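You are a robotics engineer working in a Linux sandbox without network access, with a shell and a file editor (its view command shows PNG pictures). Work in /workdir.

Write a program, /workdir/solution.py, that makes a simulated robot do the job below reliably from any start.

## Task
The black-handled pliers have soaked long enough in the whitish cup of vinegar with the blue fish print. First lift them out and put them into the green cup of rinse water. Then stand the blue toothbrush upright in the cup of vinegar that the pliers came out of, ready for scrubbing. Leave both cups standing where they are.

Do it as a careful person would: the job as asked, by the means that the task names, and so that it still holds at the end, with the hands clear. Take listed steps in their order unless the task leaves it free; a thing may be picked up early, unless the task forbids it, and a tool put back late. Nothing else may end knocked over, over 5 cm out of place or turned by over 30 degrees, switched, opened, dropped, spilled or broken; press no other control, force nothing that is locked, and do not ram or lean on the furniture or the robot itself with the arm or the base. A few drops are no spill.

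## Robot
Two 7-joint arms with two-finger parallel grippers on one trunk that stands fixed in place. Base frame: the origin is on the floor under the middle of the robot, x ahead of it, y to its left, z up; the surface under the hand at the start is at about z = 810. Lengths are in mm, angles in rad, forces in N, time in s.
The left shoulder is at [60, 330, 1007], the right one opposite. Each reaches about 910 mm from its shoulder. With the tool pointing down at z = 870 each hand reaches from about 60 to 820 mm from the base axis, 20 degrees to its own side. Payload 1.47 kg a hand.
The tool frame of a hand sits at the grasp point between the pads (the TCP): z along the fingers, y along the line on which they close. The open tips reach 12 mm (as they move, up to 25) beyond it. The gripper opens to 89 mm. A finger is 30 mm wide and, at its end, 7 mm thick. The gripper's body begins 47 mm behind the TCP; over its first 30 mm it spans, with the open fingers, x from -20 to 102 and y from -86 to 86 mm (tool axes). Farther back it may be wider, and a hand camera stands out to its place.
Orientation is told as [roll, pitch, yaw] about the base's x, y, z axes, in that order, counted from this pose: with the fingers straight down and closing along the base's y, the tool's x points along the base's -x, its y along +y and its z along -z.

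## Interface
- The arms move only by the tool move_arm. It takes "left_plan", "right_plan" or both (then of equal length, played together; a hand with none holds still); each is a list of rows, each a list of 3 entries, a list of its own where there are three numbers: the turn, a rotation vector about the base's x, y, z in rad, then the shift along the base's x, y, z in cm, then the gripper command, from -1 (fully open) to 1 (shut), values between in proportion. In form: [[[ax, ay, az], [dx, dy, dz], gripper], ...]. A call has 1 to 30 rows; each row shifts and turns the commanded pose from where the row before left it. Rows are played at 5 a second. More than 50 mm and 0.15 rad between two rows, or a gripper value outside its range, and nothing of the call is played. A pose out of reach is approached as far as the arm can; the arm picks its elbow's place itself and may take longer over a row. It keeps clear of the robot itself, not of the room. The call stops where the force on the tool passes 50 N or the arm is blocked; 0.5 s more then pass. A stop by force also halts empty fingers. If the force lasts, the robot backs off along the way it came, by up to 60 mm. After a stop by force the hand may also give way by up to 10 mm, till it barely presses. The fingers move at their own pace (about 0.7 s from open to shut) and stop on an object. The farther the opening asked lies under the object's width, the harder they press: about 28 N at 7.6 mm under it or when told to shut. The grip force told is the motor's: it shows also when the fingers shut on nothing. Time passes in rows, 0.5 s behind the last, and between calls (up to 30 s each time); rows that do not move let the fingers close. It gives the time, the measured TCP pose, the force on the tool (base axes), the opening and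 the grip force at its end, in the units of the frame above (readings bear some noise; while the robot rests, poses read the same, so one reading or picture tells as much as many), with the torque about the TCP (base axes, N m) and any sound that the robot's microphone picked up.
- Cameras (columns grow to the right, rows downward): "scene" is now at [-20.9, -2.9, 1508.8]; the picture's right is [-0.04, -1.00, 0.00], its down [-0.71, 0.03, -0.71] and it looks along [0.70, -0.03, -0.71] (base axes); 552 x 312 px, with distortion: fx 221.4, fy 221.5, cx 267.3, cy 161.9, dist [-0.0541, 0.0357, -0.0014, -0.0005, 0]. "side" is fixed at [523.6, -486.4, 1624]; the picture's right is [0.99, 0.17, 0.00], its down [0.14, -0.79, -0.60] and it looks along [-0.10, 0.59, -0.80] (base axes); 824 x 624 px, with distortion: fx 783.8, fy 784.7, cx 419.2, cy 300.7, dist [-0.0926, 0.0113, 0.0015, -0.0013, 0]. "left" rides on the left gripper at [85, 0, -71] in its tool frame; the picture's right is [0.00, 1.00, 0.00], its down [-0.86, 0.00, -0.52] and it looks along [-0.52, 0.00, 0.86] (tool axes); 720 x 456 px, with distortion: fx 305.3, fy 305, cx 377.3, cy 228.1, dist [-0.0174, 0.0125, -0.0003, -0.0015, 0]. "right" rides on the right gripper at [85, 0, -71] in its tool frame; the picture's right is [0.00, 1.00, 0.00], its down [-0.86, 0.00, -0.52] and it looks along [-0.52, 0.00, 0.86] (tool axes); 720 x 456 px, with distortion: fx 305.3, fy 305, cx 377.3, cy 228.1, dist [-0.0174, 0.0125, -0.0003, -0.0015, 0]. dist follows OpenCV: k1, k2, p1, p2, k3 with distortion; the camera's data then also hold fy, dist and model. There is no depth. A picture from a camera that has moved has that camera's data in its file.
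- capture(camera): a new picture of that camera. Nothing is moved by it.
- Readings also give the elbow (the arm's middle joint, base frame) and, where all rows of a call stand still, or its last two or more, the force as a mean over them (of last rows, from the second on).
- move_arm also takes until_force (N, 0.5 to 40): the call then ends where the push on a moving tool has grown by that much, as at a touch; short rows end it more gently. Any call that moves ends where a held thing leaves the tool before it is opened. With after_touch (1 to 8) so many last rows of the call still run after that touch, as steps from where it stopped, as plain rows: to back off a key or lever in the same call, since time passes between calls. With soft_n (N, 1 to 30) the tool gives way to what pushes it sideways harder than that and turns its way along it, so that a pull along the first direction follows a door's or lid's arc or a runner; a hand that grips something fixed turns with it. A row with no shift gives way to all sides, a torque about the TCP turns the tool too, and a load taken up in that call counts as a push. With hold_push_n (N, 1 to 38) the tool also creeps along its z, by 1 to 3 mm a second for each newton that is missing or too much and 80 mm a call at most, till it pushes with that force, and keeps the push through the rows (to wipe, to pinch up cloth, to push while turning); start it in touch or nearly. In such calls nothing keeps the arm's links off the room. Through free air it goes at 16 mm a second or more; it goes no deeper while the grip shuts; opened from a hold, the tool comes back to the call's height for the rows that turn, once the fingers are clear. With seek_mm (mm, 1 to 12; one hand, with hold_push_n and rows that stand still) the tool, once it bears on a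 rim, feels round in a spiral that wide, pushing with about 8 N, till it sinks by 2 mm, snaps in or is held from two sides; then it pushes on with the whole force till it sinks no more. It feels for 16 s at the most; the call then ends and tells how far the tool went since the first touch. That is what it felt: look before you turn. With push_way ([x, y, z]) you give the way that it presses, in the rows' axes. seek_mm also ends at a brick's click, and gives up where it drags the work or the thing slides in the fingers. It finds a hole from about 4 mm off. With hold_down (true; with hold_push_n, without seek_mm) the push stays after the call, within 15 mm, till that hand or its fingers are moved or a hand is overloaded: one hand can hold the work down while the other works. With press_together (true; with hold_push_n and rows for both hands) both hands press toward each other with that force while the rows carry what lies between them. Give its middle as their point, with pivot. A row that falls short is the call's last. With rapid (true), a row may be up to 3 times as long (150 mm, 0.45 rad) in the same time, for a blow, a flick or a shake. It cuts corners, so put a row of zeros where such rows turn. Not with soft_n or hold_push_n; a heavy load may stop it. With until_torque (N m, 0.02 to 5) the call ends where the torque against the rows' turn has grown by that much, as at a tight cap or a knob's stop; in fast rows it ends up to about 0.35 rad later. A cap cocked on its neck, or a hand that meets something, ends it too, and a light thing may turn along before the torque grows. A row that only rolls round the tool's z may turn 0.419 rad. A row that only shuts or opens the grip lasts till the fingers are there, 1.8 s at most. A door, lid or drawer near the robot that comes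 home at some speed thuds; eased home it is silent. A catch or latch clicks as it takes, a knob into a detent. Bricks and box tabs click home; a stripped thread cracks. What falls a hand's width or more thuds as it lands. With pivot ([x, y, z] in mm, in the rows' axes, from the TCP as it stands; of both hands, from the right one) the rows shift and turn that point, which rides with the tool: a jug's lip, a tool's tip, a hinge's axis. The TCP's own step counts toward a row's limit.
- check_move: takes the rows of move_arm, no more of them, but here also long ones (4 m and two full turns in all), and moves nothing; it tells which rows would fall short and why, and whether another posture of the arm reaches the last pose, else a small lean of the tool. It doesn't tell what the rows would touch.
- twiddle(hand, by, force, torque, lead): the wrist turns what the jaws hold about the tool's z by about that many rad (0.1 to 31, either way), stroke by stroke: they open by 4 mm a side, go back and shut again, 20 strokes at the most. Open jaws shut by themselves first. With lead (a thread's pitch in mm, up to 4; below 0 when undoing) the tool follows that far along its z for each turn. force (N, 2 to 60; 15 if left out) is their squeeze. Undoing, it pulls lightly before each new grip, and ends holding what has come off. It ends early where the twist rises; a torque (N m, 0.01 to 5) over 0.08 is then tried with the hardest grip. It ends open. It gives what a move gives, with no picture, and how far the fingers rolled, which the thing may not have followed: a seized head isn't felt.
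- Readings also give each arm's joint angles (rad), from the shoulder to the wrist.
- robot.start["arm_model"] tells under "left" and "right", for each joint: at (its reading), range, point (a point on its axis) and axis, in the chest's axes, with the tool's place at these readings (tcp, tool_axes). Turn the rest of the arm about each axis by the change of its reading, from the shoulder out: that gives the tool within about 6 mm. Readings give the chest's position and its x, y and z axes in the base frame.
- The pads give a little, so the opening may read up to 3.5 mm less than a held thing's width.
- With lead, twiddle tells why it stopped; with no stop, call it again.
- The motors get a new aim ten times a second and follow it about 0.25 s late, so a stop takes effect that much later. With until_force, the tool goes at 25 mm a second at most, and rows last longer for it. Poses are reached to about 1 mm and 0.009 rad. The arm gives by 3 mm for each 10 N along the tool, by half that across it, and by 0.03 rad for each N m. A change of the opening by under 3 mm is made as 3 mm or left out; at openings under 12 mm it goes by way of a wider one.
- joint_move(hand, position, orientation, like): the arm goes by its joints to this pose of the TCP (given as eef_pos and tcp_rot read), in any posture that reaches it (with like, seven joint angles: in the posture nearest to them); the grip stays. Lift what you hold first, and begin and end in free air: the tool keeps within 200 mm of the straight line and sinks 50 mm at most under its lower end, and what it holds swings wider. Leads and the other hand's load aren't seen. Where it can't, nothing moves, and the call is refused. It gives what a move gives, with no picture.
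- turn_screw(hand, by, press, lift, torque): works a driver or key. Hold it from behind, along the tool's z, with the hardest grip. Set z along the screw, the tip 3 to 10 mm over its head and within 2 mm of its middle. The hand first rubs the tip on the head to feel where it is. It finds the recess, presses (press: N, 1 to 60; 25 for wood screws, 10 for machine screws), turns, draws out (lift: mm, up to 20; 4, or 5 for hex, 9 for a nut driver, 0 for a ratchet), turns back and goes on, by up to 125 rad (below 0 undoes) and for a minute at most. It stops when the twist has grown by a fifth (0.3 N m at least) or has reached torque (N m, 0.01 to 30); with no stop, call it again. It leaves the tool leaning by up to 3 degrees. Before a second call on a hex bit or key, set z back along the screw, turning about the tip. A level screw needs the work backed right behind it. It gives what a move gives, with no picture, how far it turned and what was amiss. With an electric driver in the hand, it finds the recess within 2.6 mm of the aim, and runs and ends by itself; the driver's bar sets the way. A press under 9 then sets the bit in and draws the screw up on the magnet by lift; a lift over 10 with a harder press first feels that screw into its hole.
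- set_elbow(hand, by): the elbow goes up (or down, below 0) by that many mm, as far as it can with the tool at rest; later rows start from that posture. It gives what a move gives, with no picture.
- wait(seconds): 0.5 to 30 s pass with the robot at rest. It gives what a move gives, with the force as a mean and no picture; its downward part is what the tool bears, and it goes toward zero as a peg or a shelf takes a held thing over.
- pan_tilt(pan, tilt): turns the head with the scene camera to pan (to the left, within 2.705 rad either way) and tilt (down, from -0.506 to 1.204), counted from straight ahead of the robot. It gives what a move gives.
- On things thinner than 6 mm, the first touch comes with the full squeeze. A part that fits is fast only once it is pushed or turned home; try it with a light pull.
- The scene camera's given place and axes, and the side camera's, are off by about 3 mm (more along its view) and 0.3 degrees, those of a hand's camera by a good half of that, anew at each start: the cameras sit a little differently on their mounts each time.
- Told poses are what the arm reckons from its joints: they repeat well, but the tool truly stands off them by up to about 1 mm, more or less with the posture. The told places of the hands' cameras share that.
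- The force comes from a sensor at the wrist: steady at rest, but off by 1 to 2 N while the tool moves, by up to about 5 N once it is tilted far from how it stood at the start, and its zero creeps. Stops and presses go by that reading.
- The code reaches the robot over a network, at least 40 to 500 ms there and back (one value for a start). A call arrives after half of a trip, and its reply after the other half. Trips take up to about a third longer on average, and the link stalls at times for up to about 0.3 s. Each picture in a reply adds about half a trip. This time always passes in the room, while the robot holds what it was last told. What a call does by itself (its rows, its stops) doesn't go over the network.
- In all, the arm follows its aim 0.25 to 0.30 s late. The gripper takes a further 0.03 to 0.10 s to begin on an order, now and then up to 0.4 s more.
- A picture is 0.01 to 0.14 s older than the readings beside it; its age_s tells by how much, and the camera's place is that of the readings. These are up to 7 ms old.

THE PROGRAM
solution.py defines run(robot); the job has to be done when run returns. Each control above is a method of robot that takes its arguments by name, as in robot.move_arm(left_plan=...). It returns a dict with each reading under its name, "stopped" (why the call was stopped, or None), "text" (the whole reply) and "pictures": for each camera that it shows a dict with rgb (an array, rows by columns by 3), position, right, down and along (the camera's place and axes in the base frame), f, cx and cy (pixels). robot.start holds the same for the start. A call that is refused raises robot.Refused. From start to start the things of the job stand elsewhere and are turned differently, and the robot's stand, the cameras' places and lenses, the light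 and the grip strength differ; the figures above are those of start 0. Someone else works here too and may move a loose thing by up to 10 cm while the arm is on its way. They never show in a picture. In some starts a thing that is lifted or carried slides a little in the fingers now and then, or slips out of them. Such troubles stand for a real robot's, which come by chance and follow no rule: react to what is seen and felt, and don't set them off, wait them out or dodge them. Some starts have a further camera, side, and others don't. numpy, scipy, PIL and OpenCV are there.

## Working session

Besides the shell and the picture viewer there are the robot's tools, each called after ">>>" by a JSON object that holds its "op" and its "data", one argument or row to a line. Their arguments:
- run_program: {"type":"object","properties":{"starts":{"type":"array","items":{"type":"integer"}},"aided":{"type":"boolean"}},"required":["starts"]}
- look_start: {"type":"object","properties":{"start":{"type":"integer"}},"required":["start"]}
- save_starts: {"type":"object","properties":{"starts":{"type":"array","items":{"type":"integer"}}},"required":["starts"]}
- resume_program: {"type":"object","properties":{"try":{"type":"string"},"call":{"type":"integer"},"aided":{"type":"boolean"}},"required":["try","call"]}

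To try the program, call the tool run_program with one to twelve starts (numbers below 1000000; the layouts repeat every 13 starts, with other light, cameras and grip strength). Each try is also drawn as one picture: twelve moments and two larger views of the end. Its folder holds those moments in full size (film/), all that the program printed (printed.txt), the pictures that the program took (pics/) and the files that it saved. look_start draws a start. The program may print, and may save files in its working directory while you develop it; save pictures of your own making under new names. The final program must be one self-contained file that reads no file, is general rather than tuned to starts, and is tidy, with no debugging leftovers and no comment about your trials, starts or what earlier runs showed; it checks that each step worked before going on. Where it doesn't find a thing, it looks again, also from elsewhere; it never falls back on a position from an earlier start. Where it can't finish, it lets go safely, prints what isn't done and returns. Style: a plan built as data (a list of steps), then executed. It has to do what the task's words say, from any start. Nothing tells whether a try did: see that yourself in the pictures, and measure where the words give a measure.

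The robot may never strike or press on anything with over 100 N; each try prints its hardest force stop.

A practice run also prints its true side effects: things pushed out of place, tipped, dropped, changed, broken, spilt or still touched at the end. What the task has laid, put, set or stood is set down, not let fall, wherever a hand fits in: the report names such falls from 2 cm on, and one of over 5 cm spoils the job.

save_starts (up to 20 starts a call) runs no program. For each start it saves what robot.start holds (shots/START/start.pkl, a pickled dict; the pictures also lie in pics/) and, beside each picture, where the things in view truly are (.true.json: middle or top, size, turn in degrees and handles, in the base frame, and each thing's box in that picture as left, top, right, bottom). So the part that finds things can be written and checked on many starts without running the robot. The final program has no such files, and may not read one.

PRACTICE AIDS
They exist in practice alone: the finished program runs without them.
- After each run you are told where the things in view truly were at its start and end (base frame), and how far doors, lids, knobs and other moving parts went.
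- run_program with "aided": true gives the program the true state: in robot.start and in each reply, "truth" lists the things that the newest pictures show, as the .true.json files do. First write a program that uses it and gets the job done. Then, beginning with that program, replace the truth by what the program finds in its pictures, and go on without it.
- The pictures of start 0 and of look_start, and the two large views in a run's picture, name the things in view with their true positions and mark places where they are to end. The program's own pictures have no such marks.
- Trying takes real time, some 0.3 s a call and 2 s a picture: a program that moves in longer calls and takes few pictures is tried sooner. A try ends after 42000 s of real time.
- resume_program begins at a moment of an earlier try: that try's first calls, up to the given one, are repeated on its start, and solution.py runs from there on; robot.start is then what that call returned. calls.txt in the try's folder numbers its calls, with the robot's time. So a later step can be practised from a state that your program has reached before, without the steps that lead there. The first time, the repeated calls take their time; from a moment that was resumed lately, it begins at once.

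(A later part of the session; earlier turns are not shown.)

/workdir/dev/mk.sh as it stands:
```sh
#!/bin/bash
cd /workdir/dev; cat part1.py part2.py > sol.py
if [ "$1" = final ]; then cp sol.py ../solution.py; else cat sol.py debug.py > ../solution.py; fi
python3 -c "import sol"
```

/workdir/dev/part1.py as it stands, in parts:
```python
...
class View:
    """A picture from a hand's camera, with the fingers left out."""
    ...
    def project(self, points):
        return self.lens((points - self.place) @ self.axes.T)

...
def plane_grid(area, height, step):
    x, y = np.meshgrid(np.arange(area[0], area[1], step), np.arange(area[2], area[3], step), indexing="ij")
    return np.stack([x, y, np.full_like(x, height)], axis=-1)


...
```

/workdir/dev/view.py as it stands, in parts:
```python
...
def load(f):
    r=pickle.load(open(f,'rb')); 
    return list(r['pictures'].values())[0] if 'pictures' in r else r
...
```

>>> {"op": "run_program", "data": {
  "starts": [80,81,45,52,91,63],
  "aided": true
}}

```text
start 80: the program ran to its end; ended at 140 s after 81 calls; force stops 0; side effects: none; picture: runs/028_start80/film.png
truly, at the start (base frame, mm): long-nose pliers middle [641.0, 191.0, 889.0], turned -155.0 degrees; rinse cup middle [464.0, 18.0, 877.0], turned 55.0 degrees; blue toothbrush middle [389.0, 166.0, 818.0], turned -143.0 degrees; soak cup top [630.0, 197.0, 814.0], turned -90.0 degrees; pliers handle middle [632.0, 215.0, 893.0], turned to -0.0 degrees (shut 0.0, open 42.0)
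truly, at the end (base frame, mm): long-nose pliers middle [478.0, 4.0, 893.0], turned 177.0 degrees; rinse cup middle [464.0, 18.0, 877.0], turned 55.0 degrees; blue toothbrush middle [658.0, 200.0, 907.0], turned -3.0 degrees; soak cup top [630.0, 197.0, 814.0], turned -90.0 degrees
truly, parts that move: pliers handle turns from 0 (shut) to 42 (open) degrees: -0 at the start, -0 to 0.3 on the way, 0.3 at the end
The pliers are in the rinse cup and the toothbrush stands in the vinegar cup.

start 81: the program ran to its end; ended at 289 s after 165 calls; force stops 0; side effects: none; picture: runs/028_start81/film.png
truly, at the start (base frame, mm): long-nose pliers middle [691.0, 158.0, 889.0], turned -155.0 degrees; rinse cup middle [636.0, -36.0, 877.0], turned 148.0 degrees; blue toothbrush middle [513.0, 250.0, 818.0], turned 7.0 degrees; soak cup top [680.0, 164.0, 814.0], turned -90.0 degrees
truly, at the end (base frame, mm): long-nose pliers middle [647.0, -48.0, 891.0], turned 173.0 degrees; rinse cup middle [636.0, -36.0, 877.0], turned 148.0 degrees; blue toothbrush middle [708.0, 164.0, 907.0], turned 5.0 degrees; soak cup top [680.0, 164.0, 814.0], turned -90.0 degrees
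truly, parts that move: pliers handle turns from 0 (shut) to 42 (open) degrees: -0 at the start, -0 to 0.3 on the way, 0.3 at the end
lift the toothbrush: the left arm was stopped: stopped in row 3 (left hand): the held thing left the tool; the commanded pose is now the measured one
lift the toothbrush: the left arm was stopped: stopped in row 3 (left hand): the held thing left the tool; the commanded pose is now the measured one
reach over the toothbrush: no grasp of the toothbrush is in reach
The pliers are in the rinse cup and the toothbrush stands in the vinegar cup.

start 45: the program ran to its end; ended at 154 s after 81 calls; force stops 0; side effects: none; picture: runs/028_start45/film.png
truly, at the start (base frame, mm): long-nose pliers middle [691.0, 73.0, 889.0], turned -155.0 degrees; rinse cup middle [619.0, -99.0, 877.0], turned -88.0 degrees; blue toothbrush middle [598.0, 238.0, 818.0], turned -107.0 degrees; soak cup top [680.0, 79.0, 814.0], turned -90.0 degrees
truly, at the end (base frame, mm): long-nose pliers middle [631.0, -117.0, 894.0], turned -178.0 degrees; rinse cup middle [619.0, -99.0, 877.0], turned -88.0 degrees; blue toothbrush middle [708.0, 72.0, 907.0], turned -5.0 degrees
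truly, parts that move: pliers handle turns from 0 (shut) to 42 (open) degrees: -0 at the start, -0 to 0.2 on the way, 0.2 at the end
The pliers are in the rinse cup and the toothbrush stands in the vinegar cup.

start 52: the program ran to its end; ended at 136 s after 89 calls; force stops 0; side effects: none; picture: runs/028_start52/film.png
truly, at the start (base frame, mm): long-nose pliers middle [622.0, 154.0, 889.0], turned -155.0 degrees; rinse cup middle [567.0, -144.0, 877.0], turned 76.0 degrees; blue toothbrush middle [448.0, -2.0, 818.0], turned 13.0 degrees; soak cup top [611.0, 160.0, 814.0], turned -90.0 degrees; pliers handle middle [613.0, 178.0, 893.0], turned to -0.0 degrees (shut 0.0, open 42.0); fish print cup middle [611.0, 160.0, 877.0], turned -90.0 degrees
truly, at the end (base frame, mm): long-nose pliers middle [574.0, -164.0, 893.0], turned 158.0 degrees; rinse cup middle [567.0, -144.0, 877.0], turned 77.0 degrees; blue toothbrush middle [640.0, 160.0, 907.0], turned -1.0 degrees
truly, parts that move: pliers handle turns from 0 (shut) to 42 (open) degrees: -0 at the start, -0 to 0.2 on the way, 0.1 at the end
The pliers are in the rinse cup and the toothbrush stands in the vinegar cup.

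start 91: the program ran to its end; ended at 184 s after 121 calls; force stops 0; side effects: none; picture: runs/028_start91/film.png
truly, at the start (base frame, mm): long-nose pliers middle [622.0, 154.0, 889.0], turned -155.0 degrees; rinse cup middle [567.0, -144.0, 877.0], turned 76.0 degrees; blue toothbrush middle [448.0, -2.0, 818.0], turned 13.0 degrees; pliers handle middle [613.0, 178.0, 893.0], turned to -0.0 degrees (shut 0.0, open 42.0); fish print cup middle [611.0, 160.0, 877.0], turned -90.0 degrees
truly, at the end (base frame, mm): long-nose pliers middle [575.0, -163.0, 893.0], turned 156.0 degrees; rinse cup middle [567.0, -144.0, 877.0], turned 76.0 degrees; blue toothbrush middle [640.0, 159.0, 907.0], turned -3.0 degrees
truly, parts that move: pliers handle turns from 0 (shut) to 42 (open) degrees: -0 at the start, -0 to 0.3 on the way, 0.3 at the end
carry the toothbrush over the vinegar cup: the left arm was stopped: stopped in row 4 (left hand): the held thing left the tool; the commanded pose is now the measured one
The pliers are in the rinse cup and the toothbrush stands in the vinegar cup.

start 63: the program ran to its end; ended at 154 s after 80 calls; force stops 0; side effects: none; picture: runs/028_start63/film.png
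truly, at the start (base frame, mm): long-nose pliers middle [659.0, 154.0, 889.0], turned -155.0 degrees; rinse cup middle [518.0, -86.0, 877.0], turned 87.0 degrees; blue toothbrush middle [477.0, 289.0, 818.0], turned 52.0 degrees; soak cup top [648.0, 160.0, 814.0], turned -90.0 degrees; pliers handle middle [650.0, 178.0, 893.0], turned to -0.0 degrees (shut 0.0, open 42.0); fish print cup middle [648.0, 160.0, 877.0], turned -90.0 degrees
truly, at the end (base frame, mm): long-nose pliers middle [538.0, -93.0, 893.0], turned -152.0 degrees; rinse cup middle [518.0, -86.0, 877.0], turned 87.0 degrees; blue toothbrush middle [677.0, 158.0, 907.0], turned 2.0 degrees; soak cup top [648.0, 160.0, 814.0], turned -90.0 degrees
truly, parts that move: pliers handle turns from 0 (shut) to 42 (open) degrees: -0 at the start, -0 to 0.3 on the way, 0.3 at the end
The pliers are in the rinse cup and the toothbrush stands in the vinegar cup.
```

```bash
cd /workdir/dev; grep -n -B14 -A6 "left the tool" ../runs/028_start81/log.txt | grep -v cups | cut -c1-200 | head -90
```

```text
68-  40 capture left 
69-    find_lying foot[417.5 238.7 815. ] lean 90 az 7 s0.87
70-  41 t80.2 l rows 8 [570.6, 257.4, 860.9] F[0.2, 0.0, 0.0] w25.6 E[269.0, 475.9, 1162.0] R[0.0, 0.262, 0.122]   
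71-  42 capture left 
72-    find_lying foot[418.  239.2 815. ] lean 90 az 7 s0.85
73-  43 t82.4 l rows 3 [570.8, 256.6, 850.8] F[0.1, 0.0, -0.3] w25.6 E[271.0, 475.8, 1156.9] R[-0.002, 0.262, 0.113]   
74-  44 t85.6 l rows 11 [570.5, 256.8, 838.2] F[0.1, 0.0, 0.2] w25.6 E[272.9, 478.0, 1152.9] R[0.0, 0.262, 0.113]   stopped in row 11 (left hand): the force on the tool changed by as much as was asked
75-  45 t86.7 l rows 1 [571.7, 257.5, 838.1] F[0.2, 0.4, -0.1] w25.6 E[273.0, 478.1, 1152.2] R[0.0, 0.262, 0.122]   
76-  46 capture left 
77-    find_lying foot[418.4 239.1 815. ] lean 90 az 7 s0.86
78-  47 t89.3 l rows 4 [571.8, 257.5, 838.3] F[0.4, 0.0, -0.6] w12.5 E[273.0, 477.9, 1153.0] R[0.0, 0.26, 0.122]  blue[513,250,818]y7t1 
79-   pose [  7. -15.   0.] held foot [143.3   0.4  62.2] top [-38.4  -1.   13.9]
80-== lift toothbrush
81-  48 t90.8 l rows 3 [571.6, 256.6, 853.6] F[0.1, 0.2, -0.8] w12.5 E[271.1, 477.0, 1158.1] R[0.0, 0.26, 0.122]  blue[513,249,834]y7t1 
82:  49 t92.5 l rows 3 [571.9, 257.6, 898.7] F[0.6, 0.2, -0.6] w0.0 E[264.0, 471.0, 1171.8] R[0.0, 0.26, 0.122]  blue[530,249,818]y6t11 stopped in row 3 (left hand): the held thing left the tool; the 
83:!! SETBACK the left arm was stopped: stopped in row 3 (left hand): the held thing left the tool; the commanded pose is now the measured one
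84-== recover
85-  50 t93.8 l rows 1 [571.9, 257.6, 898.5] F[0.2, 0.1, -0.5] w24.0 E[264.0, 471.0, 1171.8] R[0.0, 0.26, 0.122]   
86-  51 t96.5 l rows 9 [571.6, 258.2, 1067.3] F[0.3, -0.1, -0.6] w24.0 E[260.9, 422.0, 1206.0] R[-0.002, 0.26, 0.122]   
87-== find toothbrush
88-  52 t98.2 l rows 1 [571.5, 257.5, 1067.3] F[0.2, 0.2, -0.6] w88.8 E[260.9, 422.0, 1206.0] R[0.0, 0.262, 0.121]   
89-  54 t104.7 l rows 27 [602.1, 185.2, 1053.5] F[-1.0, -1.2, -0.5] w88.8 E[75.9, 358.1, 1303.1] R[-0.003, 0.763, 2.874]   
--
112-  69 capture left 
113-    find_lying foot[434.6 240.4 815. ] lean 90 az 6 s0.87
114-  70 t129.6 l rows 8 [587.6, 257.1, 861.1] F[0.3, 0.4, -0.7] w25.6 E[289.9, 488.1, 1110.0] R[-0.002, 0.26, 0.103]   
115-  71 capture left 
116-    find_lying foot[435.4 240.  815. ] lean 90 az 6 s0.87
117-  72 t131.8 l rows 3 [588.4, 256.4, 850.4] F[0.3, 0.0, -0.3] w25.6 E[293.2, 487.0, 1106.1] R[0.007, 0.264, 0.114]   
118-  73 t134.7 l rows 10 [588.7, 256.1, 838.2] F[0.0, 0.2, 0.1] w25.6 E[293.2, 490.0, 1100.9] R[-0.002, 0.262, 0.112]   stopped in row 10 (left hand): the force on the tool changed by as much as was 
119-  74 t135.8 l rows 1 [588.1, 257.5, 838.1] F[0.5, 0.2, -0.1] w25.6 E[293.2, 490.0, 1100.9] R[-0.001, 0.262, 0.103]   
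120-  75 capture left 
121-    find_lying foot[435.6 239.4 815. ] lean 90 az 6 s0.86
122-  76 t139.2 l rows 4 [588.1, 257.3, 838.3] F[0.2, 0.1, -0.4] w12.5 E[293.2, 490.0, 1100.9] R[-0.001, 0.26, 0.103]  blue[530,250,818]y6t10 
123-   pose [  6. -15.  -0.] held foot [142.4  -2.   62. ] top [-39.3  -0.3  13.7]
124-== lift toothbrush
125-  77 t140.7 l rows 3 [588.4, 257.4, 853.6] F[0.2, 0.2, -1.0] w12.5 E[290.9, 489.1, 1107.0] R[-0.001, 0.26, 0.105]  blue[530,250,834]y6t10 
126:  78 t142.3 l rows 3 [588.0, 257.3, 898.5] F[0.4, 0.2, -0.5] w0.0 E[287.2, 482.0, 1124.9] R[-0.003, 0.259, 0.103]  blue[555,253,818]y6t0 stopped in row 3 (left hand): the held thing left the tool;
127:!! SETBACK the left arm was stopped: stopped in row 3 (left hand): the held thing left the tool; the commanded pose is now the measured one
128-== recover
129-  79 t143.8 l rows 1 [588.0, 257.3, 898.3] F[0.3, 0.0, -0.7] w24.0 E[287.2, 482.0, 1124.9] R[-0.003, 0.259, 0.103]   
130-  80 t146.5 l rows 9 [588.2, 257.3, 1066.7] F[0.2, 0.1, -0.3] w24.0 E[287.1, 415.9, 1179.0] R[-0.005, 0.259, 0.103]   
131-== find toothbrush
132-  81 t148.2 l rows 1 [588.1, 257.0, 1066.4] F[0.4, 0.1, -0.3] w88.8 E[288.1, 415.9, 1178.8] R[-0.003, 0.259, 0.103]   
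133-  83 t154.7 l rows 27 [600.5, 184.9, 1054.1] F[-0.7, -1.0, -0.3] w88.8 E[84.0, 388.1, 1297.8] R[-0.002, 0.761, 2.878]   
```

View /workdir/runs/028_start81/film.png

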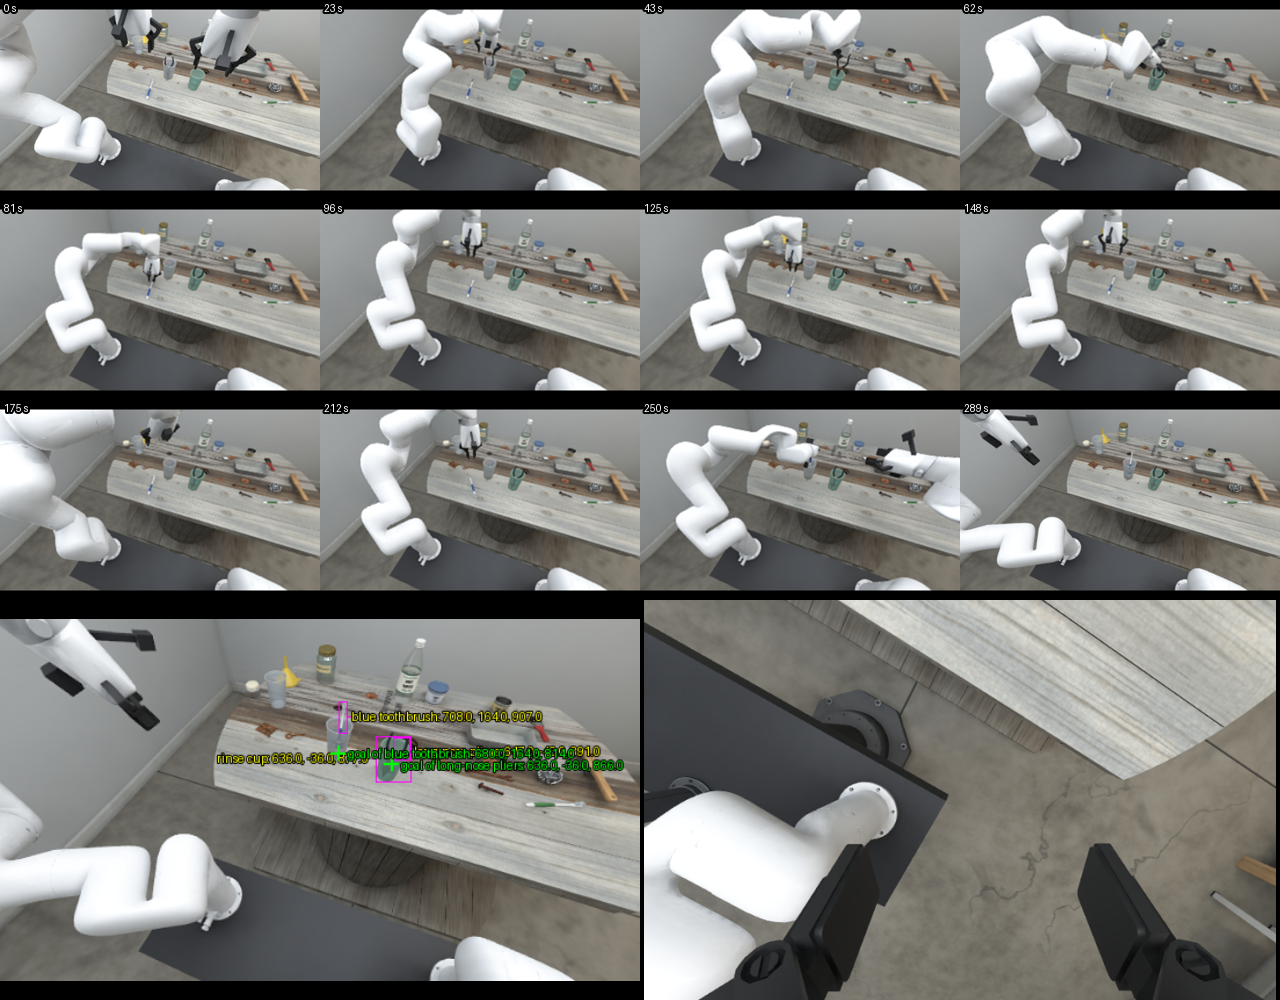

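```bash
cd /workdir/runs; for d in 023_start42 024_start55 025_start68 026_start81 027_start94; do echo == $d; grep -A4 "== lift toothbrush" $d/log.txt | cut -c1-170 | head -12; done; echo; grep -l "left the tool" 02[3-7]_*/log.txt | wc -l; grep -h "left the tool" 02[3-7]_*/printed.txt | cut -c1-90 | sort | uniq -c
```

```text
== 023_start42
== lift toothbrush
  48 t82.2 l rows 3 [570.4, 256.9, 854.2] F[0.1, 0.1, -0.4] w11.9  blue[513,250,834]y7t1 
  49 t83.5 l rows 3 [570.3, 257.4, 897.8] F[-0.1, 0.1, -0.6] w11.6  blue[515,250,876]y7t5 
  50 capture left 
    find_held foot[420.  237.7 881.7] lean 93 az 7 s0.87
== 024_start55
== lift toothbrush
  48 t81.6 l rows 3 [571.0, 257.1, 853.7] F[0.4, 0.0, -0.9] w12.2 E[268.8, 472.7, 1164.1] R[0.002, 0.26, 0.12]  blue[513,250,834]y7t1 
  49 t83.0 l rows 3 [571.3, 256.6, 898.4] F[0.4, 0.1, -0.6] w12.2 E[261.9, 466.8, 1177.1] R[0.002, 0.258, 0.12]  blue[514,249,878]y7t1 
  50 capture left 
    find_held foot[418.4 238.1 882.9] lean 93 az 7 s0.87
== 025_start68
== lift toothbrush
  48 t89.2 l rows 3 [569.9, 256.7, 854.2] F[-0.1, -0.2, -0.1] w11.9 E[276.8, 493.1, 1130.1] R[0.003, 0.26, 0.122]  blue[513,250,834]y7t2 
  49 t90.7 l rows 3 [569.6, 257.5, 897.7] F[0.1, -0.3, 0.0] w11.9 E[271.1, 487.0, 1145.1] R[0.003, 0.258, 0.122]  blue[513,251,878]y7t2 
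  50 capture left blue[512,250,878]y7t2
    find_held foot[417.1 237.2 882.9] lean 93 az 8 s0.86
== 026_start81
== lift toothbrush
  104 t196.3 l rows 3 [525.6, 164.4, 853.6] F[0.5, 0.3, -0.8] w12.5 E[276.0, 417.1, 1193.0] R[0.003, 0.255, -0.426]  blue[472,188,834]y-25t10 
  105 t197.7 l rows 3 [526.4, 164.1, 898.6] F[0.5, 0.4, -0.4] w12.5 E[263.8, 411.8, 1207.0] R[0.003, 0.255, -0.426]  blue[473,187,879]y-24t10 
  106 capture left blue[473,187,878]y-25t10
    find_held foot[385.9 227.9 881.5] lean 92 az -25 s0.86
== 027_start94
== lift toothbrush
  50 t87.0 l rows 3 [570.7, 257.1, 853.7] F[-0.2, 0.0, -0.1] w12.4 E[275.9, 492.1, 1133.0] R[-0.002, 0.26, 0.115]  blue[513,250,834]y7t1 
  51 t88.3 l rows 3 [570.2, 256.7, 897.9] F[-0.4, -0.1, -0.6] w11.6 E[271.2, 485.0, 1148.0] R[-0.002, 0.262, 0.115]  blue[516,249,876]y7t5 
  52 capture left blue[516,249,877]y7t5
    find_held foot[420.1 237.9 878.3] lean 91 az 7 s0.86

6
      1 carry the toothbrush over the vinegar cup: the left arm was stopped: stopped in row 1 (lef
      1 carry the toothbrush over the vinegar cup: the left arm was stopped: stopped in row 4 (lef
      1 carry the toothbrush over the vinegar cup: the left arm was stopped: stopped in row 7 (lef
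      3 lift the toothbrush: the left arm was stopped: stopped in row 3 (left hand): the held thin
      2 lift the toothbrush: the right arm was stopped: stopped in row 3 (right hand): the held th
```

```bash
cd /workdir/dev; ./mk.sh final; cd /workdir; wc -l solution.py; grep -nE "truth|open\(|pickle|imwrite|np\.save|debug|FAULT|start [0-9]|runs/" solution.py; awk 'length>120' solution.py | wc -l; python3 -m pyflakes solution.py 2>&1 | head; grep -n "print(" solution.py; md5sum solution.py
```

```text
1432 solution.py
0
python3.13: No module named pyflakes
1415:            print(f"{step.words}: {setback}")
1430:        print("Not done: " + "; ".join(step.words for step in undone))
1432:        print("The pliers are in the rinse cup and the toothbrush stands in the vinegar cup.")
28ea0c75b48066dad69dd6a6ec5f00b9  solution.py
```

>>> {"op": "run_program", "data": {
  "starts": [1001,2016,3005,4020,5009,6024,7013,8028,9017,10032,11021,12036]
}}

```text
start 1001: the program ran to its end; ended at 136 s after 84 calls; force stops 0; side effects: none; picture: runs/029_start1001/film.png
truly, at the start (base frame, mm): long-nose pliers middle [622.0, 154.0, 889.0], turned -155.0 degrees; rinse cup middle [567.0, -144.0, 877.0], turned 76.0 degrees; blue toothbrush middle [448.0, -2.0, 818.0], turned 13.0 degrees; soak cup top [611.0, 160.0, 814.0], turned -90.0 degrees
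truly, at the end (base frame, mm): long-nose pliers middle [573.0, -164.0, 893.0], turned 157.0 degrees; rinse cup middle [567.0, -144.0, 877.0], turned 77.0 degrees; blue toothbrush middle [639.0, 160.0, 907.0], turned 2.0 degrees
truly, parts that move: pliers handle turns from 0 (shut) to 42 (open) degrees: -0 at the start, -0 to 0.3 on the way, 0.2 at the end
The pliers are in the rinse cup and the toothbrush stands in the vinegar cup.

start 2016: the program ran to its end; ended at 228 s after 139 calls; force stops 0; side effects: none; picture: runs/029_start2016/film.png
truly, at the start (base frame, mm): long-nose pliers middle [741.0, 72.0, 889.0], turned -155.0 degrees; rinse cup middle [492.0, -301.0, 877.0], turned 39.0 degrees; blue toothbrush middle [634.0, 214.0, 818.0], turned -105.0 degrees; soak cup top [730.0, 78.0, 814.0], turned -90.0 degrees
truly, at the end (base frame, mm): long-nose pliers middle [503.0, -319.0, 893.0], turned 171.0 degrees; rinse cup middle [492.0, -301.0, 877.0], turned 39.0 degrees; blue toothbrush middle [758.0, 75.0, 907.0], turned -7.0 degrees; soak cup top [730.0, 78.0, 814.0], turned -90.0 degrees; pliers handle middle [514.0, -295.0, 897.0], turned to 0.2 degrees (shut 0.0, open 42.0)
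truly, parts that move: pliers handle turns from 0 (shut) to 42 (open) degrees: -0 at the start, -0 to 0.3 on the way, 0.2 at the end
grasp the toothbrush: the toothbrush did not show under the hand
lift the toothbrush: the left arm was stopped: stopped in row 3 (left hand): the held thing left the tool; the commanded pose is now the measured one
The pliers are in the rinse cup and the toothbrush stands in the vinegar cup.

start 3005: the program ran to its end; ended at 214 s after 142 calls; force stops 0; side effects: toothbrush was dropped, not set down; picture: runs/029_start3005/film.png
truly, at the start (base frame, mm): long-nose pliers middle [641.0, 191.0, 889.0], turned -155.0 degrees; rinse cup middle [464.0, 18.0, 877.0], turned 54.0 degrees; blue toothbrush middle [389.0, 166.0, 818.0], turned -143.0 degrees
truly, at the end (base frame, mm): long-nose pliers middle [484.0, 13.0, 893.0], turned -155.0 degrees; rinse cup middle [464.0, 18.0, 877.0], turned 54.0 degrees; blue toothbrush middle [206.0, 114.0, 47.0], turned 10.0 degrees
truly, parts that move: pliers handle turns from 0 (shut) to 42 (open) degrees: -0 at the start, -0 to 0.4 on the way, 0.4 at the end
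carry the toothbrush over the vinegar cup: the left arm was stopped: stopped in row 7 (left hand): the held thing left the tool; the commanded pose is now the measured one
find the toothbrush: the toothbrush could not be found
find the toothbrush: the toothbrush could not be found
find the toothbrush: the toothbrush could not be found
Not done: find the toothbrush; make room round the toothbrush; reach over the toothbrush; grasp the toothbrush; lift the toothbrush; carry the toothbrush over the vinegar cup; lower the toothbrush into the vinegar cup; let go of the toothbrush; check the toothbrush in the vinegar cup; check the pliers once more; take the hands clear

start 4020: the program ran to its end; ended at 138 s after 86 calls; force stops 0; side effects: none; picture: runs/029_start4020/film.png
truly, at the start (base frame, mm): long-nose pliers middle [691.0, 158.0, 889.0], turned -155.0 degrees; rinse cup middle [636.0, -36.0, 877.0], turned 148.0 degrees; blue toothbrush middle [513.0, 250.0, 818.0], turned 7.0 degrees; soak cup top [680.0, 164.0, 814.0], turned -90.0 degrees; pliers handle middle [682.0, 182.0, 893.0], turned to -0.0 degrees (shut 0.0, open 42.0)
truly, at the end (base frame, mm): long-nose pliers middle [651.0, -50.0, 893.0], turned -170.0 degrees; rinse cup middle [636.0, -36.0, 877.0], turned 148.0 degrees; blue toothbrush middle [708.0, 168.0, 907.0], turned 2.0 degrees
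truly, parts that move: pliers handle turns from 0 (shut) to 42 (open) degrees: -0 at the start, -0 to 0.2 on the way, 0.1 at the end
The pliers are in the rinse cup and the toothbrush stands in the vinegar cup.

start 5009: the program ran to its end; ended at 162 s after 97 calls; force stops 0; side effects: none; picture: runs/029_start5009/film.png
truly, at the start (base frame, mm): long-nose pliers middle [691.0, 110.0, 889.0], turned -155.0 degrees; rinse cup middle [504.0, 102.0, 877.0], turned -46.0 degrees; blue toothbrush middle [432.0, -109.0, 818.0], turned 110.0 degrees; soak cup top [680.0, 116.0, 814.0], turned -90.0 degrees
truly, at the end (base frame, mm): long-nose pliers middle [525.0, 100.0, 893.0], turned -131.0 degrees; rinse cup middle [504.0, 102.0, 877.0], turned -46.0 degrees; blue toothbrush middle [707.0, 127.0, 907.0], turned 20.0 degrees; soak cup top [680.0, 116.0, 814.0], turned -90.0 degrees
truly, parts that move: pliers handle turns from 0 (shut) to 42 (open) degrees: -0 at the start, -0 to 0.3 on the way, 0.3 at the end
grasp the toothbrush: the toothbrush did not show under the hand
The pliers are in the rinse cup and the toothbrush stands in the vinegar cup.

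start 6024: the program ran to its end; ended at 300 s after 167 calls; force stops 0; side effects: none; picture: runs/029_start6024/film.png
truly, at the start (base frame, mm): long-nose pliers middle [715.0, 154.0, 889.0], turned -155.0 degrees; rinse cup middle [782.0, 27.0, 877.0], turned -136.0 degrees; blue toothbrush middle [536.0, 261.0, 818.0], turned -10.0 degrees; soak cup top [704.0, 160.0, 814.0], turned -90.0 degrees
truly, at the end (base frame, mm): long-nose pliers middle [799.0, 10.0, 894.0], turned -152.0 degrees; rinse cup middle [782.0, 27.0, 877.0], turned -136.0 degrees; blue toothbrush middle [733.0, 161.0, 907.0], turned 10.0 degrees; soak cup top [704.0, 160.0, 814.0], turned -90.0 degrees
truly, parts that move: pliers handle turns from 0 (shut) to 42 (open) degrees: -0 at the start, -0 to 0.2 on the way, 0.2 at the end
lift the toothbrush: the left arm was stopped: stopped in row 3 (left hand): the held thing left the tool; the commanded pose is now the measured one
carry the toothbrush over the vinegar cup: the left arm was stopped: stopped in row 1 (left hand): the held thing left the tool; the commanded pose is now the measured one
reach over the toothbrush: no grasp of the toothbrush is in reach
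The pliers are in the rinse cup and the toothbrush stands in the vinegar cup.

start 7013: the program ran to its end; ended at 147 s after 79 calls; force stops 0; side effects: none; picture: runs/029_start7013/film.png
truly, at the start (base frame, mm): long-nose pliers middle [691.0, 73.0, 889.0], turned -155.0 degrees; rinse cup middle [619.0, -99.0, 877.0], turned -88.0 degrees; blue toothbrush middle [598.0, 238.0, 818.0], turned -107.0 degrees
truly, at the end (base frame, mm): long-nose pliers middle [629.0, -117.0, 893.0], turned 172.0 degrees; rinse cup middle [619.0, -99.0, 877.0], turned -88.0 degrees; blue toothbrush middle [709.0, 79.0, 907.0], turned -6.0 degrees
truly, parts that move: pliers handle turns from 0 (shut) to 42 (open) degrees: -0 at the start, -0 to 0.2 on the way, 0.2 at the end
The pliers are in the rinse cup and the toothbrush stands in the vinegar cup.

start 8028: the program ran to its end; ended at 160 s after 91 calls; force stops 0; side effects: none; picture: runs/029_start8028/film.png
truly, at the start (base frame, mm): long-nose pliers middle [612.0, 54.0, 889.0], turned -155.0 degrees; rinse cup middle [446.0, -38.0, 877.0], turned 35.0 degrees; blue toothbrush middle [473.0, 270.0, 818.0], turned 34.0 degrees; pliers handle middle [603.0, 78.0, 893.0], turned to -0.0 degrees (shut 0.0, open 42.0)
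truly, at the end (base frame, mm): long-nose pliers middle [456.0, -54.0, 892.0], turned 154.0 degrees; rinse cup middle [446.0, -38.0, 877.0], turned 35.0 degrees; blue toothbrush middle [629.0, 63.0, 907.0], turned 3.0 degrees
truly, parts that move: pliers handle turns from 0 (shut) to 42 (open) degrees: -0 at the start, -0 to 0.3 on the way, 0.2 at the end; dial turns from 0 (shut) to 355 (open) degrees: 0 at the start, 0 to 0 on the way, 0 at the end
grasp the toothbrush: the place of the toothbrush has changed
The pliers are in the rinse cup and the toothbrush stands in the vinegar cup.

start 9017: the program ran to its end; ended at 177 s after 86 calls; force stops 0; side effects: none; picture: runs/029_start9017/film.png
truly, at the start (base frame, mm): long-nose pliers middle [737.0, 54.0, 889.0], turned -155.0 degrees; rinse cup middle [458.0, -20.0, 877.0], turned -56.0 degrees; blue toothbrush middle [471.0, 135.0, 818.0], turned 23.0 degrees; soak cup top [726.0, 60.0, 814.0], turned -90.0 degrees
truly, at the end (base frame, mm): long-nose pliers middle [474.0, -34.0, 893.0], turned -172.0 degrees; rinse cup middle [458.0, -20.0, 877.0], turned -56.0 degrees; blue toothbrush middle [755.0, 58.0, 907.0], turned 3.0 degrees; soak cup top [726.0, 60.0, 814.0], turned -90.0 degrees
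truly, parts that move: pliers handle turns from 0 (shut) to 42 (open) degrees: -0 at the start, -0 to 0.3 on the way, 0.3 at the end
The pliers are in the rinse cup and the toothbrush stands in the vinegar cup.

start 10032: the program ran to its end; ended at 219 s after 128 calls; force stops 0; side effects: none; picture: runs/029_start10032/film.png
truly, at the start (base frame, mm): long-nose pliers middle [759.0, 104.0, 889.0], turned -155.0 degrees; rinse cup middle [674.0, -112.0, 877.0], turned -38.0 degrees; blue toothbrush middle [599.0, 236.0, 818.0], turned 20.0 degrees; soak cup top [748.0, 110.0, 814.0], turned -90.0 degrees
truly, at the end (base frame, mm): long-nose pliers middle [689.0, -126.0, 893.0], turned -178.0 degrees; rinse cup middle [674.0, -112.0, 877.0], turned -38.0 degrees; blue toothbrush middle [778.0, 110.0, 908.0], turned 5.0 degrees; soak cup top [748.0, 110.0, 814.0], turned -90.0 degrees
truly, parts that move: pliers handle turns from 0 (shut) to 42 (open) degrees: -0 at the start, -0 to 0.3 on the way, 0.3 at the end; dial turns from 0 (shut) to 355 (open) degrees: 0 at the start, 0 to 0 on the way, 0 at the end
grasp the toothbrush: the place of the toothbrush has changed
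lift the toothbrush: the left arm was stopped: stopped in row 3 (left hand): the held thing left the tool; the commanded pose is now the measured one
The pliers are in the rinse cup and the toothbrush stands in the vinegar cup.

start 11021: the program ran to its end; ended at 174 s after 96 calls; force stops 0; side effects: none; picture: runs/029_start11021/film.png
truly, at the start (base frame, mm): long-nose pliers middle [709.0, 154.0, 889.0], turned -155.0 degrees; rinse cup middle [498.0, 37.0, 877.0], turned -95.0 degrees; blue toothbrush middle [372.0, 65.0, 818.0], turned -82.0 degrees; soak cup top [698.0, 160.0, 814.0], turned -90.0 degrees
truly, at the end (base frame, mm): long-nose pliers middle [518.0, 33.0, 893.0], turned -151.0 degrees; rinse cup middle [498.0, 37.0, 877.0], turned -95.0 degrees; blue toothbrush middle [727.0, 160.0, 907.0], turned -1.0 degrees
truly, parts that move: pliers handle turns from 0 (shut) to 42 (open) degrees: -0 at the start, -0 to 0.4 on the way, 0.4 at the end
grasp the toothbrush: the place of the toothbrush has changed
The pliers are in the rinse cup and the toothbrush stands in the vinegar cup.

start 12036: the program ran to its end; ended at 149 s after 91 calls; force stops 0; side effects: none; picture: runs/029_start12036/film.png
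truly, at the start (base frame, mm): long-nose pliers middle [659.0, 154.0, 889.0], turned -155.0 degrees; rinse cup middle [518.0, -86.0, 877.0], turned 87.0 degrees; blue toothbrush middle [477.0, 289.0, 818.0], turned 52.0 degrees; pliers handle middle [650.0, 178.0, 893.0], turned to -0.0 degrees (shut 0.0, open 42.0); fish print cup middle [648.0, 160.0, 877.0], turned -90.0 degrees
truly, at the end (base frame, mm): long-nose pliers middle [530.0, -102.0, 893.0], turned 173.0 degrees; rinse cup middle [518.0, -86.0, 877.0], turned 87.0 degrees; blue toothbrush middle [677.0, 160.0, 907.0], turned -4.0 degrees; soak cup top [649.0, 161.0, 814.0], turned -89.0 degrees
truly, parts that move: pliers handle turns from 0 (shut) to 42 (open) degrees: -0 at the start, -0 to 0.3 on the way, 0.3 at the end
grasp the toothbrush: the place of the toothbrush has changed
The pliers are in the rinse cup and the toothbrush stands in the vinegar cup.
```

```bash
cd /workdir/runs/029_start3005; sed -n 36,66p calls.txt | cut -c1-260; ls film
```

```text
36 69.8 s move_arm
37 70.1 s check_move
38 74.2 s move_arm
39 74.5 s capture
40 77.3 s move_arm
41 77.6 s capture
42 79.5 s move_arm
43 82.7 s move_arm
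44 83.7 s move_arm
45 83.9 s capture
46 86.4 s move_arm
47 87.8 s move_arm
48 89.2 s move_arm
49 89.5 s capture
50 90.1 s check_move
51 92.2 s move_arm
52 93.4 s move_arm
53 94.3 s move_arm
54 96.0 s move_arm
55 96.3 s check_move
56 99.9 s move_arm
57 100.2 s capture
58 101.0 s check_move
59 103.2 s move_arm
60 103.5 s capture
61 104.3 s check_move
62 106.5 s move_arm
63 106.8 s capture
64 108.1 s check_move
65 110.1 s move_arm
66 110.4 s capture
00_0s.png
01_20s.png
02_30s.png
03_50s.png
04_67s.png
05_79s.png
06_100s.png
07_114s.png
08_139s.png
09_168s.png
10_188s.png
11_214s.png
```

View /workdir/runs/029_start3005/film.png

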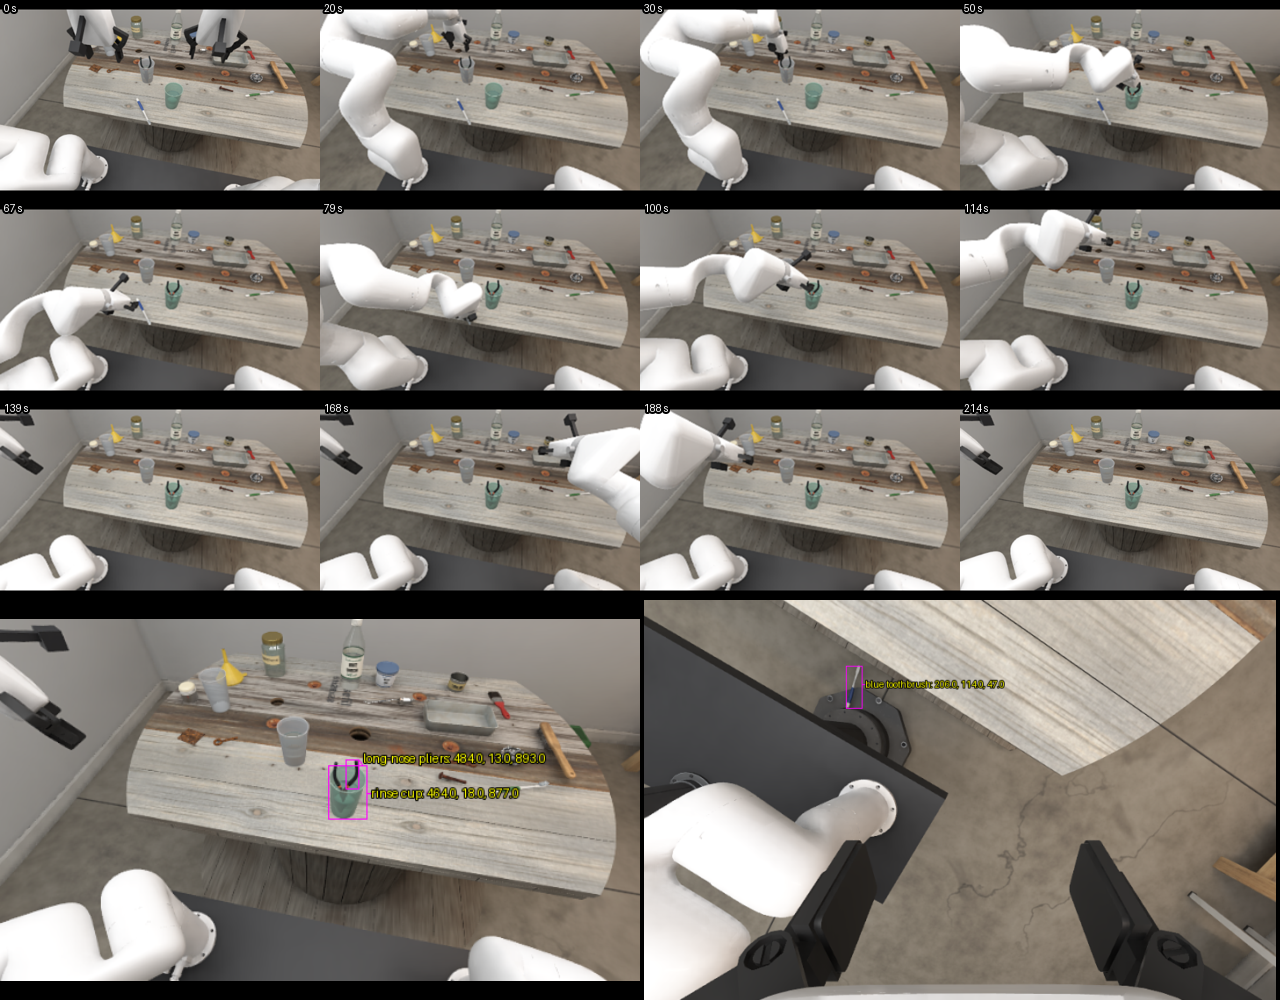

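```bash
cd /workdir/dev; cat > edge.py <<'E'
import pickle,json,glob,numpy as np,cv2,sol
from scipy.ndimage import map_coordinates
ims=[]
for s in range(13):
    d=pickle.load(open(f'shots/{s}/start.pkl','rb'))
    th={}
    for f in glob.glob(f'shots/{s}/pics/*.true.json'):
        for t in json.load(open(f))['things']: th[t['name']]=t
    p=d['pictures']['scene']
    v=sol.View.__new__(sol.View)
    v.axes=np.array([p['right'],p['down'],p['along']],float); v.place=np.array(p['position'],float); v.focal=np.array([p['f'],p.get('fy',p['f'])]); v.middle=np.array([p['cx'],p['cy']]); v.dist=np.array(p.get('dist',np.zeros(5)))
    g=sol.plane_grid((150,1000,-550,650),810.,3.0)[::-1,::-1]
    px=v.project(g).astype(np.float32)
    im=cv2.remap(np.ascontiguousarray(p['rgb'][...,::-1]),px[...,0],px[...,1],cv2.INTER_LINEAR)
    for x in (300,400,500): cv2.line(im,(0,int((1000-x)/3)),(400,int((1000-x)/3)),(0,0,255),1)
    cv2.putText(im,str(s),(5,20),0,0.7,(0,255,255),2)
    ims.append(im)
while len(ims)%4: ims.append(np.zeros_like(ims[0]))
cv2.imwrite('m2.png',np.vstack([np.hstack(ims[i:i+4]) for i in range(0,len(ims),4)]))
E
python3 edge.py; cat mock.py | head -80; cat mc.py | head -60
```

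```text
import pickle,sys,time,glob,json
import sol as S
from sol import *
np.set_printoptions(precision=1,suppress=True)
class R:
    class Refused(Exception): pass
def job_for(s):
    r=R(); r.start=pickle.load(open(f'../shots/{s}/start.pkl','rb')); j=Job(r); th={}
    for k in (s,s+13,s+26):
      for f in glob.glob(f'../shots/{k}/pics/*.true.json'):
        for t in json.load(open(f))['things']: th.setdefault(t['name'],t)
    vin=np.array(th['long-nose pliers']['centre'][:2])+[-11,6]
    j.cups={'vinegar':vin,'rinse':np.array(th['rinse cup']['centre'][:2])}
    al=np.sin(20*DEG)*heading(17*DEG)+np.cos(20*DEG)*UP
    j.lies[PLIERS]=Lie(np.append(vin+(-20.5,-2),813),axes_from(al,heading(115*DEG)))
    b=th['blue toothbrush']; j.lies[BRUSH]=lying(np.append(b['centre'][:2],815),b['yaw']*DEG,95)
    return j
def show(j,shape,cup,n=2):
    t=time.time(); g=j.grasps(shape,cup); t=time.time()-t
    o=f'{len(g)} ({t:.1f}s)'
    for x in g[:n]:
        p=j.pose_of(shape,x); h=j.way_up(shape,p)[1]; e=j.entries(x.arm,shape,h,cup)[0]; d=way_into_cup(shape,h,j.cups[cup],e[1])[-1]
        o+=f' | {x.arm.side} {np.round(p.angles/DEG)} tipz {p.carry(24.8*UP)[2]:.0f} in {np.round(d.angles/DEG)} rise {least_rise(d,j.cups[cup])}'
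    return o
if __name__=='__main__':
  for s in range(13):
    j=job_for(s); print(s,'P',show(j,PLIERS,'rinse'))
    j.lies[PLIERS]=Lie(np.append(j.cups['rinse'],813),np.eye(3)); print(s,'B',show(j,BRUSH,'vinegar'))
import sys,time
from mock import *
from multiprocessing import Pool
def one(s):
    rng=np.random.default_rng(s); j=job_for(s); b0=j.lies[BRUSH]; j.lies[PLIERS]=Lie(np.append(j.cups['rinse'],813),np.eye(3))
    views=[a.view(j.robot.start) for a in j.arms]; res=Counter(); out=[]; n=0; worst=0
    while n<int(sys.argv[1]):
        d=rng.uniform(30,float(sys.argv[2]))*heading(rng.uniform(0,6.3)); l=nudged(b0,b0.at(94),d,rng.normal()*float(sys.argv[3])*DEG*UP)
        if min(gap_to_cup(spine(BRUSH,l),xy).min() for xy in j.cups.values())<7: continue
        if not any(v.sample(v.cues['bare']+v.cues['blue'],l.at(np.array([[70.],[85.],[100.]]))).min()>0.4 for v in views): continue
        n+=1; j.lies[BRUSH]=l
        if j.grasps(BRUSH,l,'vinegar'): res['direct']+=1; continue
        t=time.time(); k=-1
        for k,g in enumerate(islice(j.better_lies(BRUSH,'vinegar',views),40)):
            sg=j.shifting_grasps(BRUSH,g)
            if sg: res['shift']+=1; res['hold%d'%sg[0][0].holds[0].point[2]]+=1; break
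        else: res['fail']+=1; out.append(f'  fail mid {l.at(94)} az {azimuth(l.along)/DEG:.0f} goals {k+1} cups {j.cups}')
        worst=max(worst,time.time()-t)
    return f'{s} {dict(res)} worst {worst:.0f}s\n'+'\n'.join(out)
with Pool(2) as P:
    for o in P.imap(one,range(13)): print(o.rstrip(),flush=True)Traceback (most recent call last):
  File "/workdir/dev/edge.py", line 5, in <module>
    d=pickle.load(open(f'shots/{s}/start.pkl','rb'))
                  ~~~~^^^^^^^^^^^^^^^^^^^^^^^^^^^^^
FileNotFoundError: [Errno 2] No such file or directory: 'shots/0/start.pkl'
```

View /workdir/dev/m2.png

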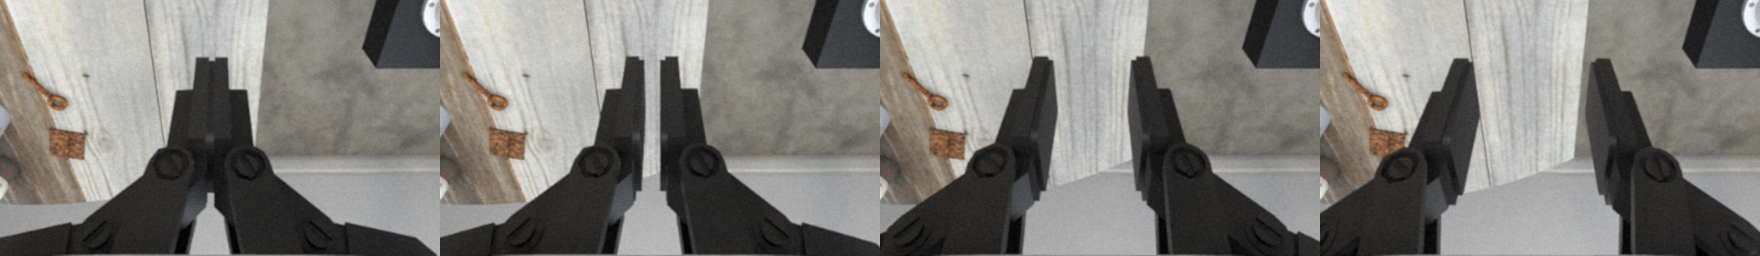

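```bash
cd /workdir/dev; sed -i "s#f'shots/#f'../shots/#g" edge.py; python3 edge.py
```

```text
(no output)
```

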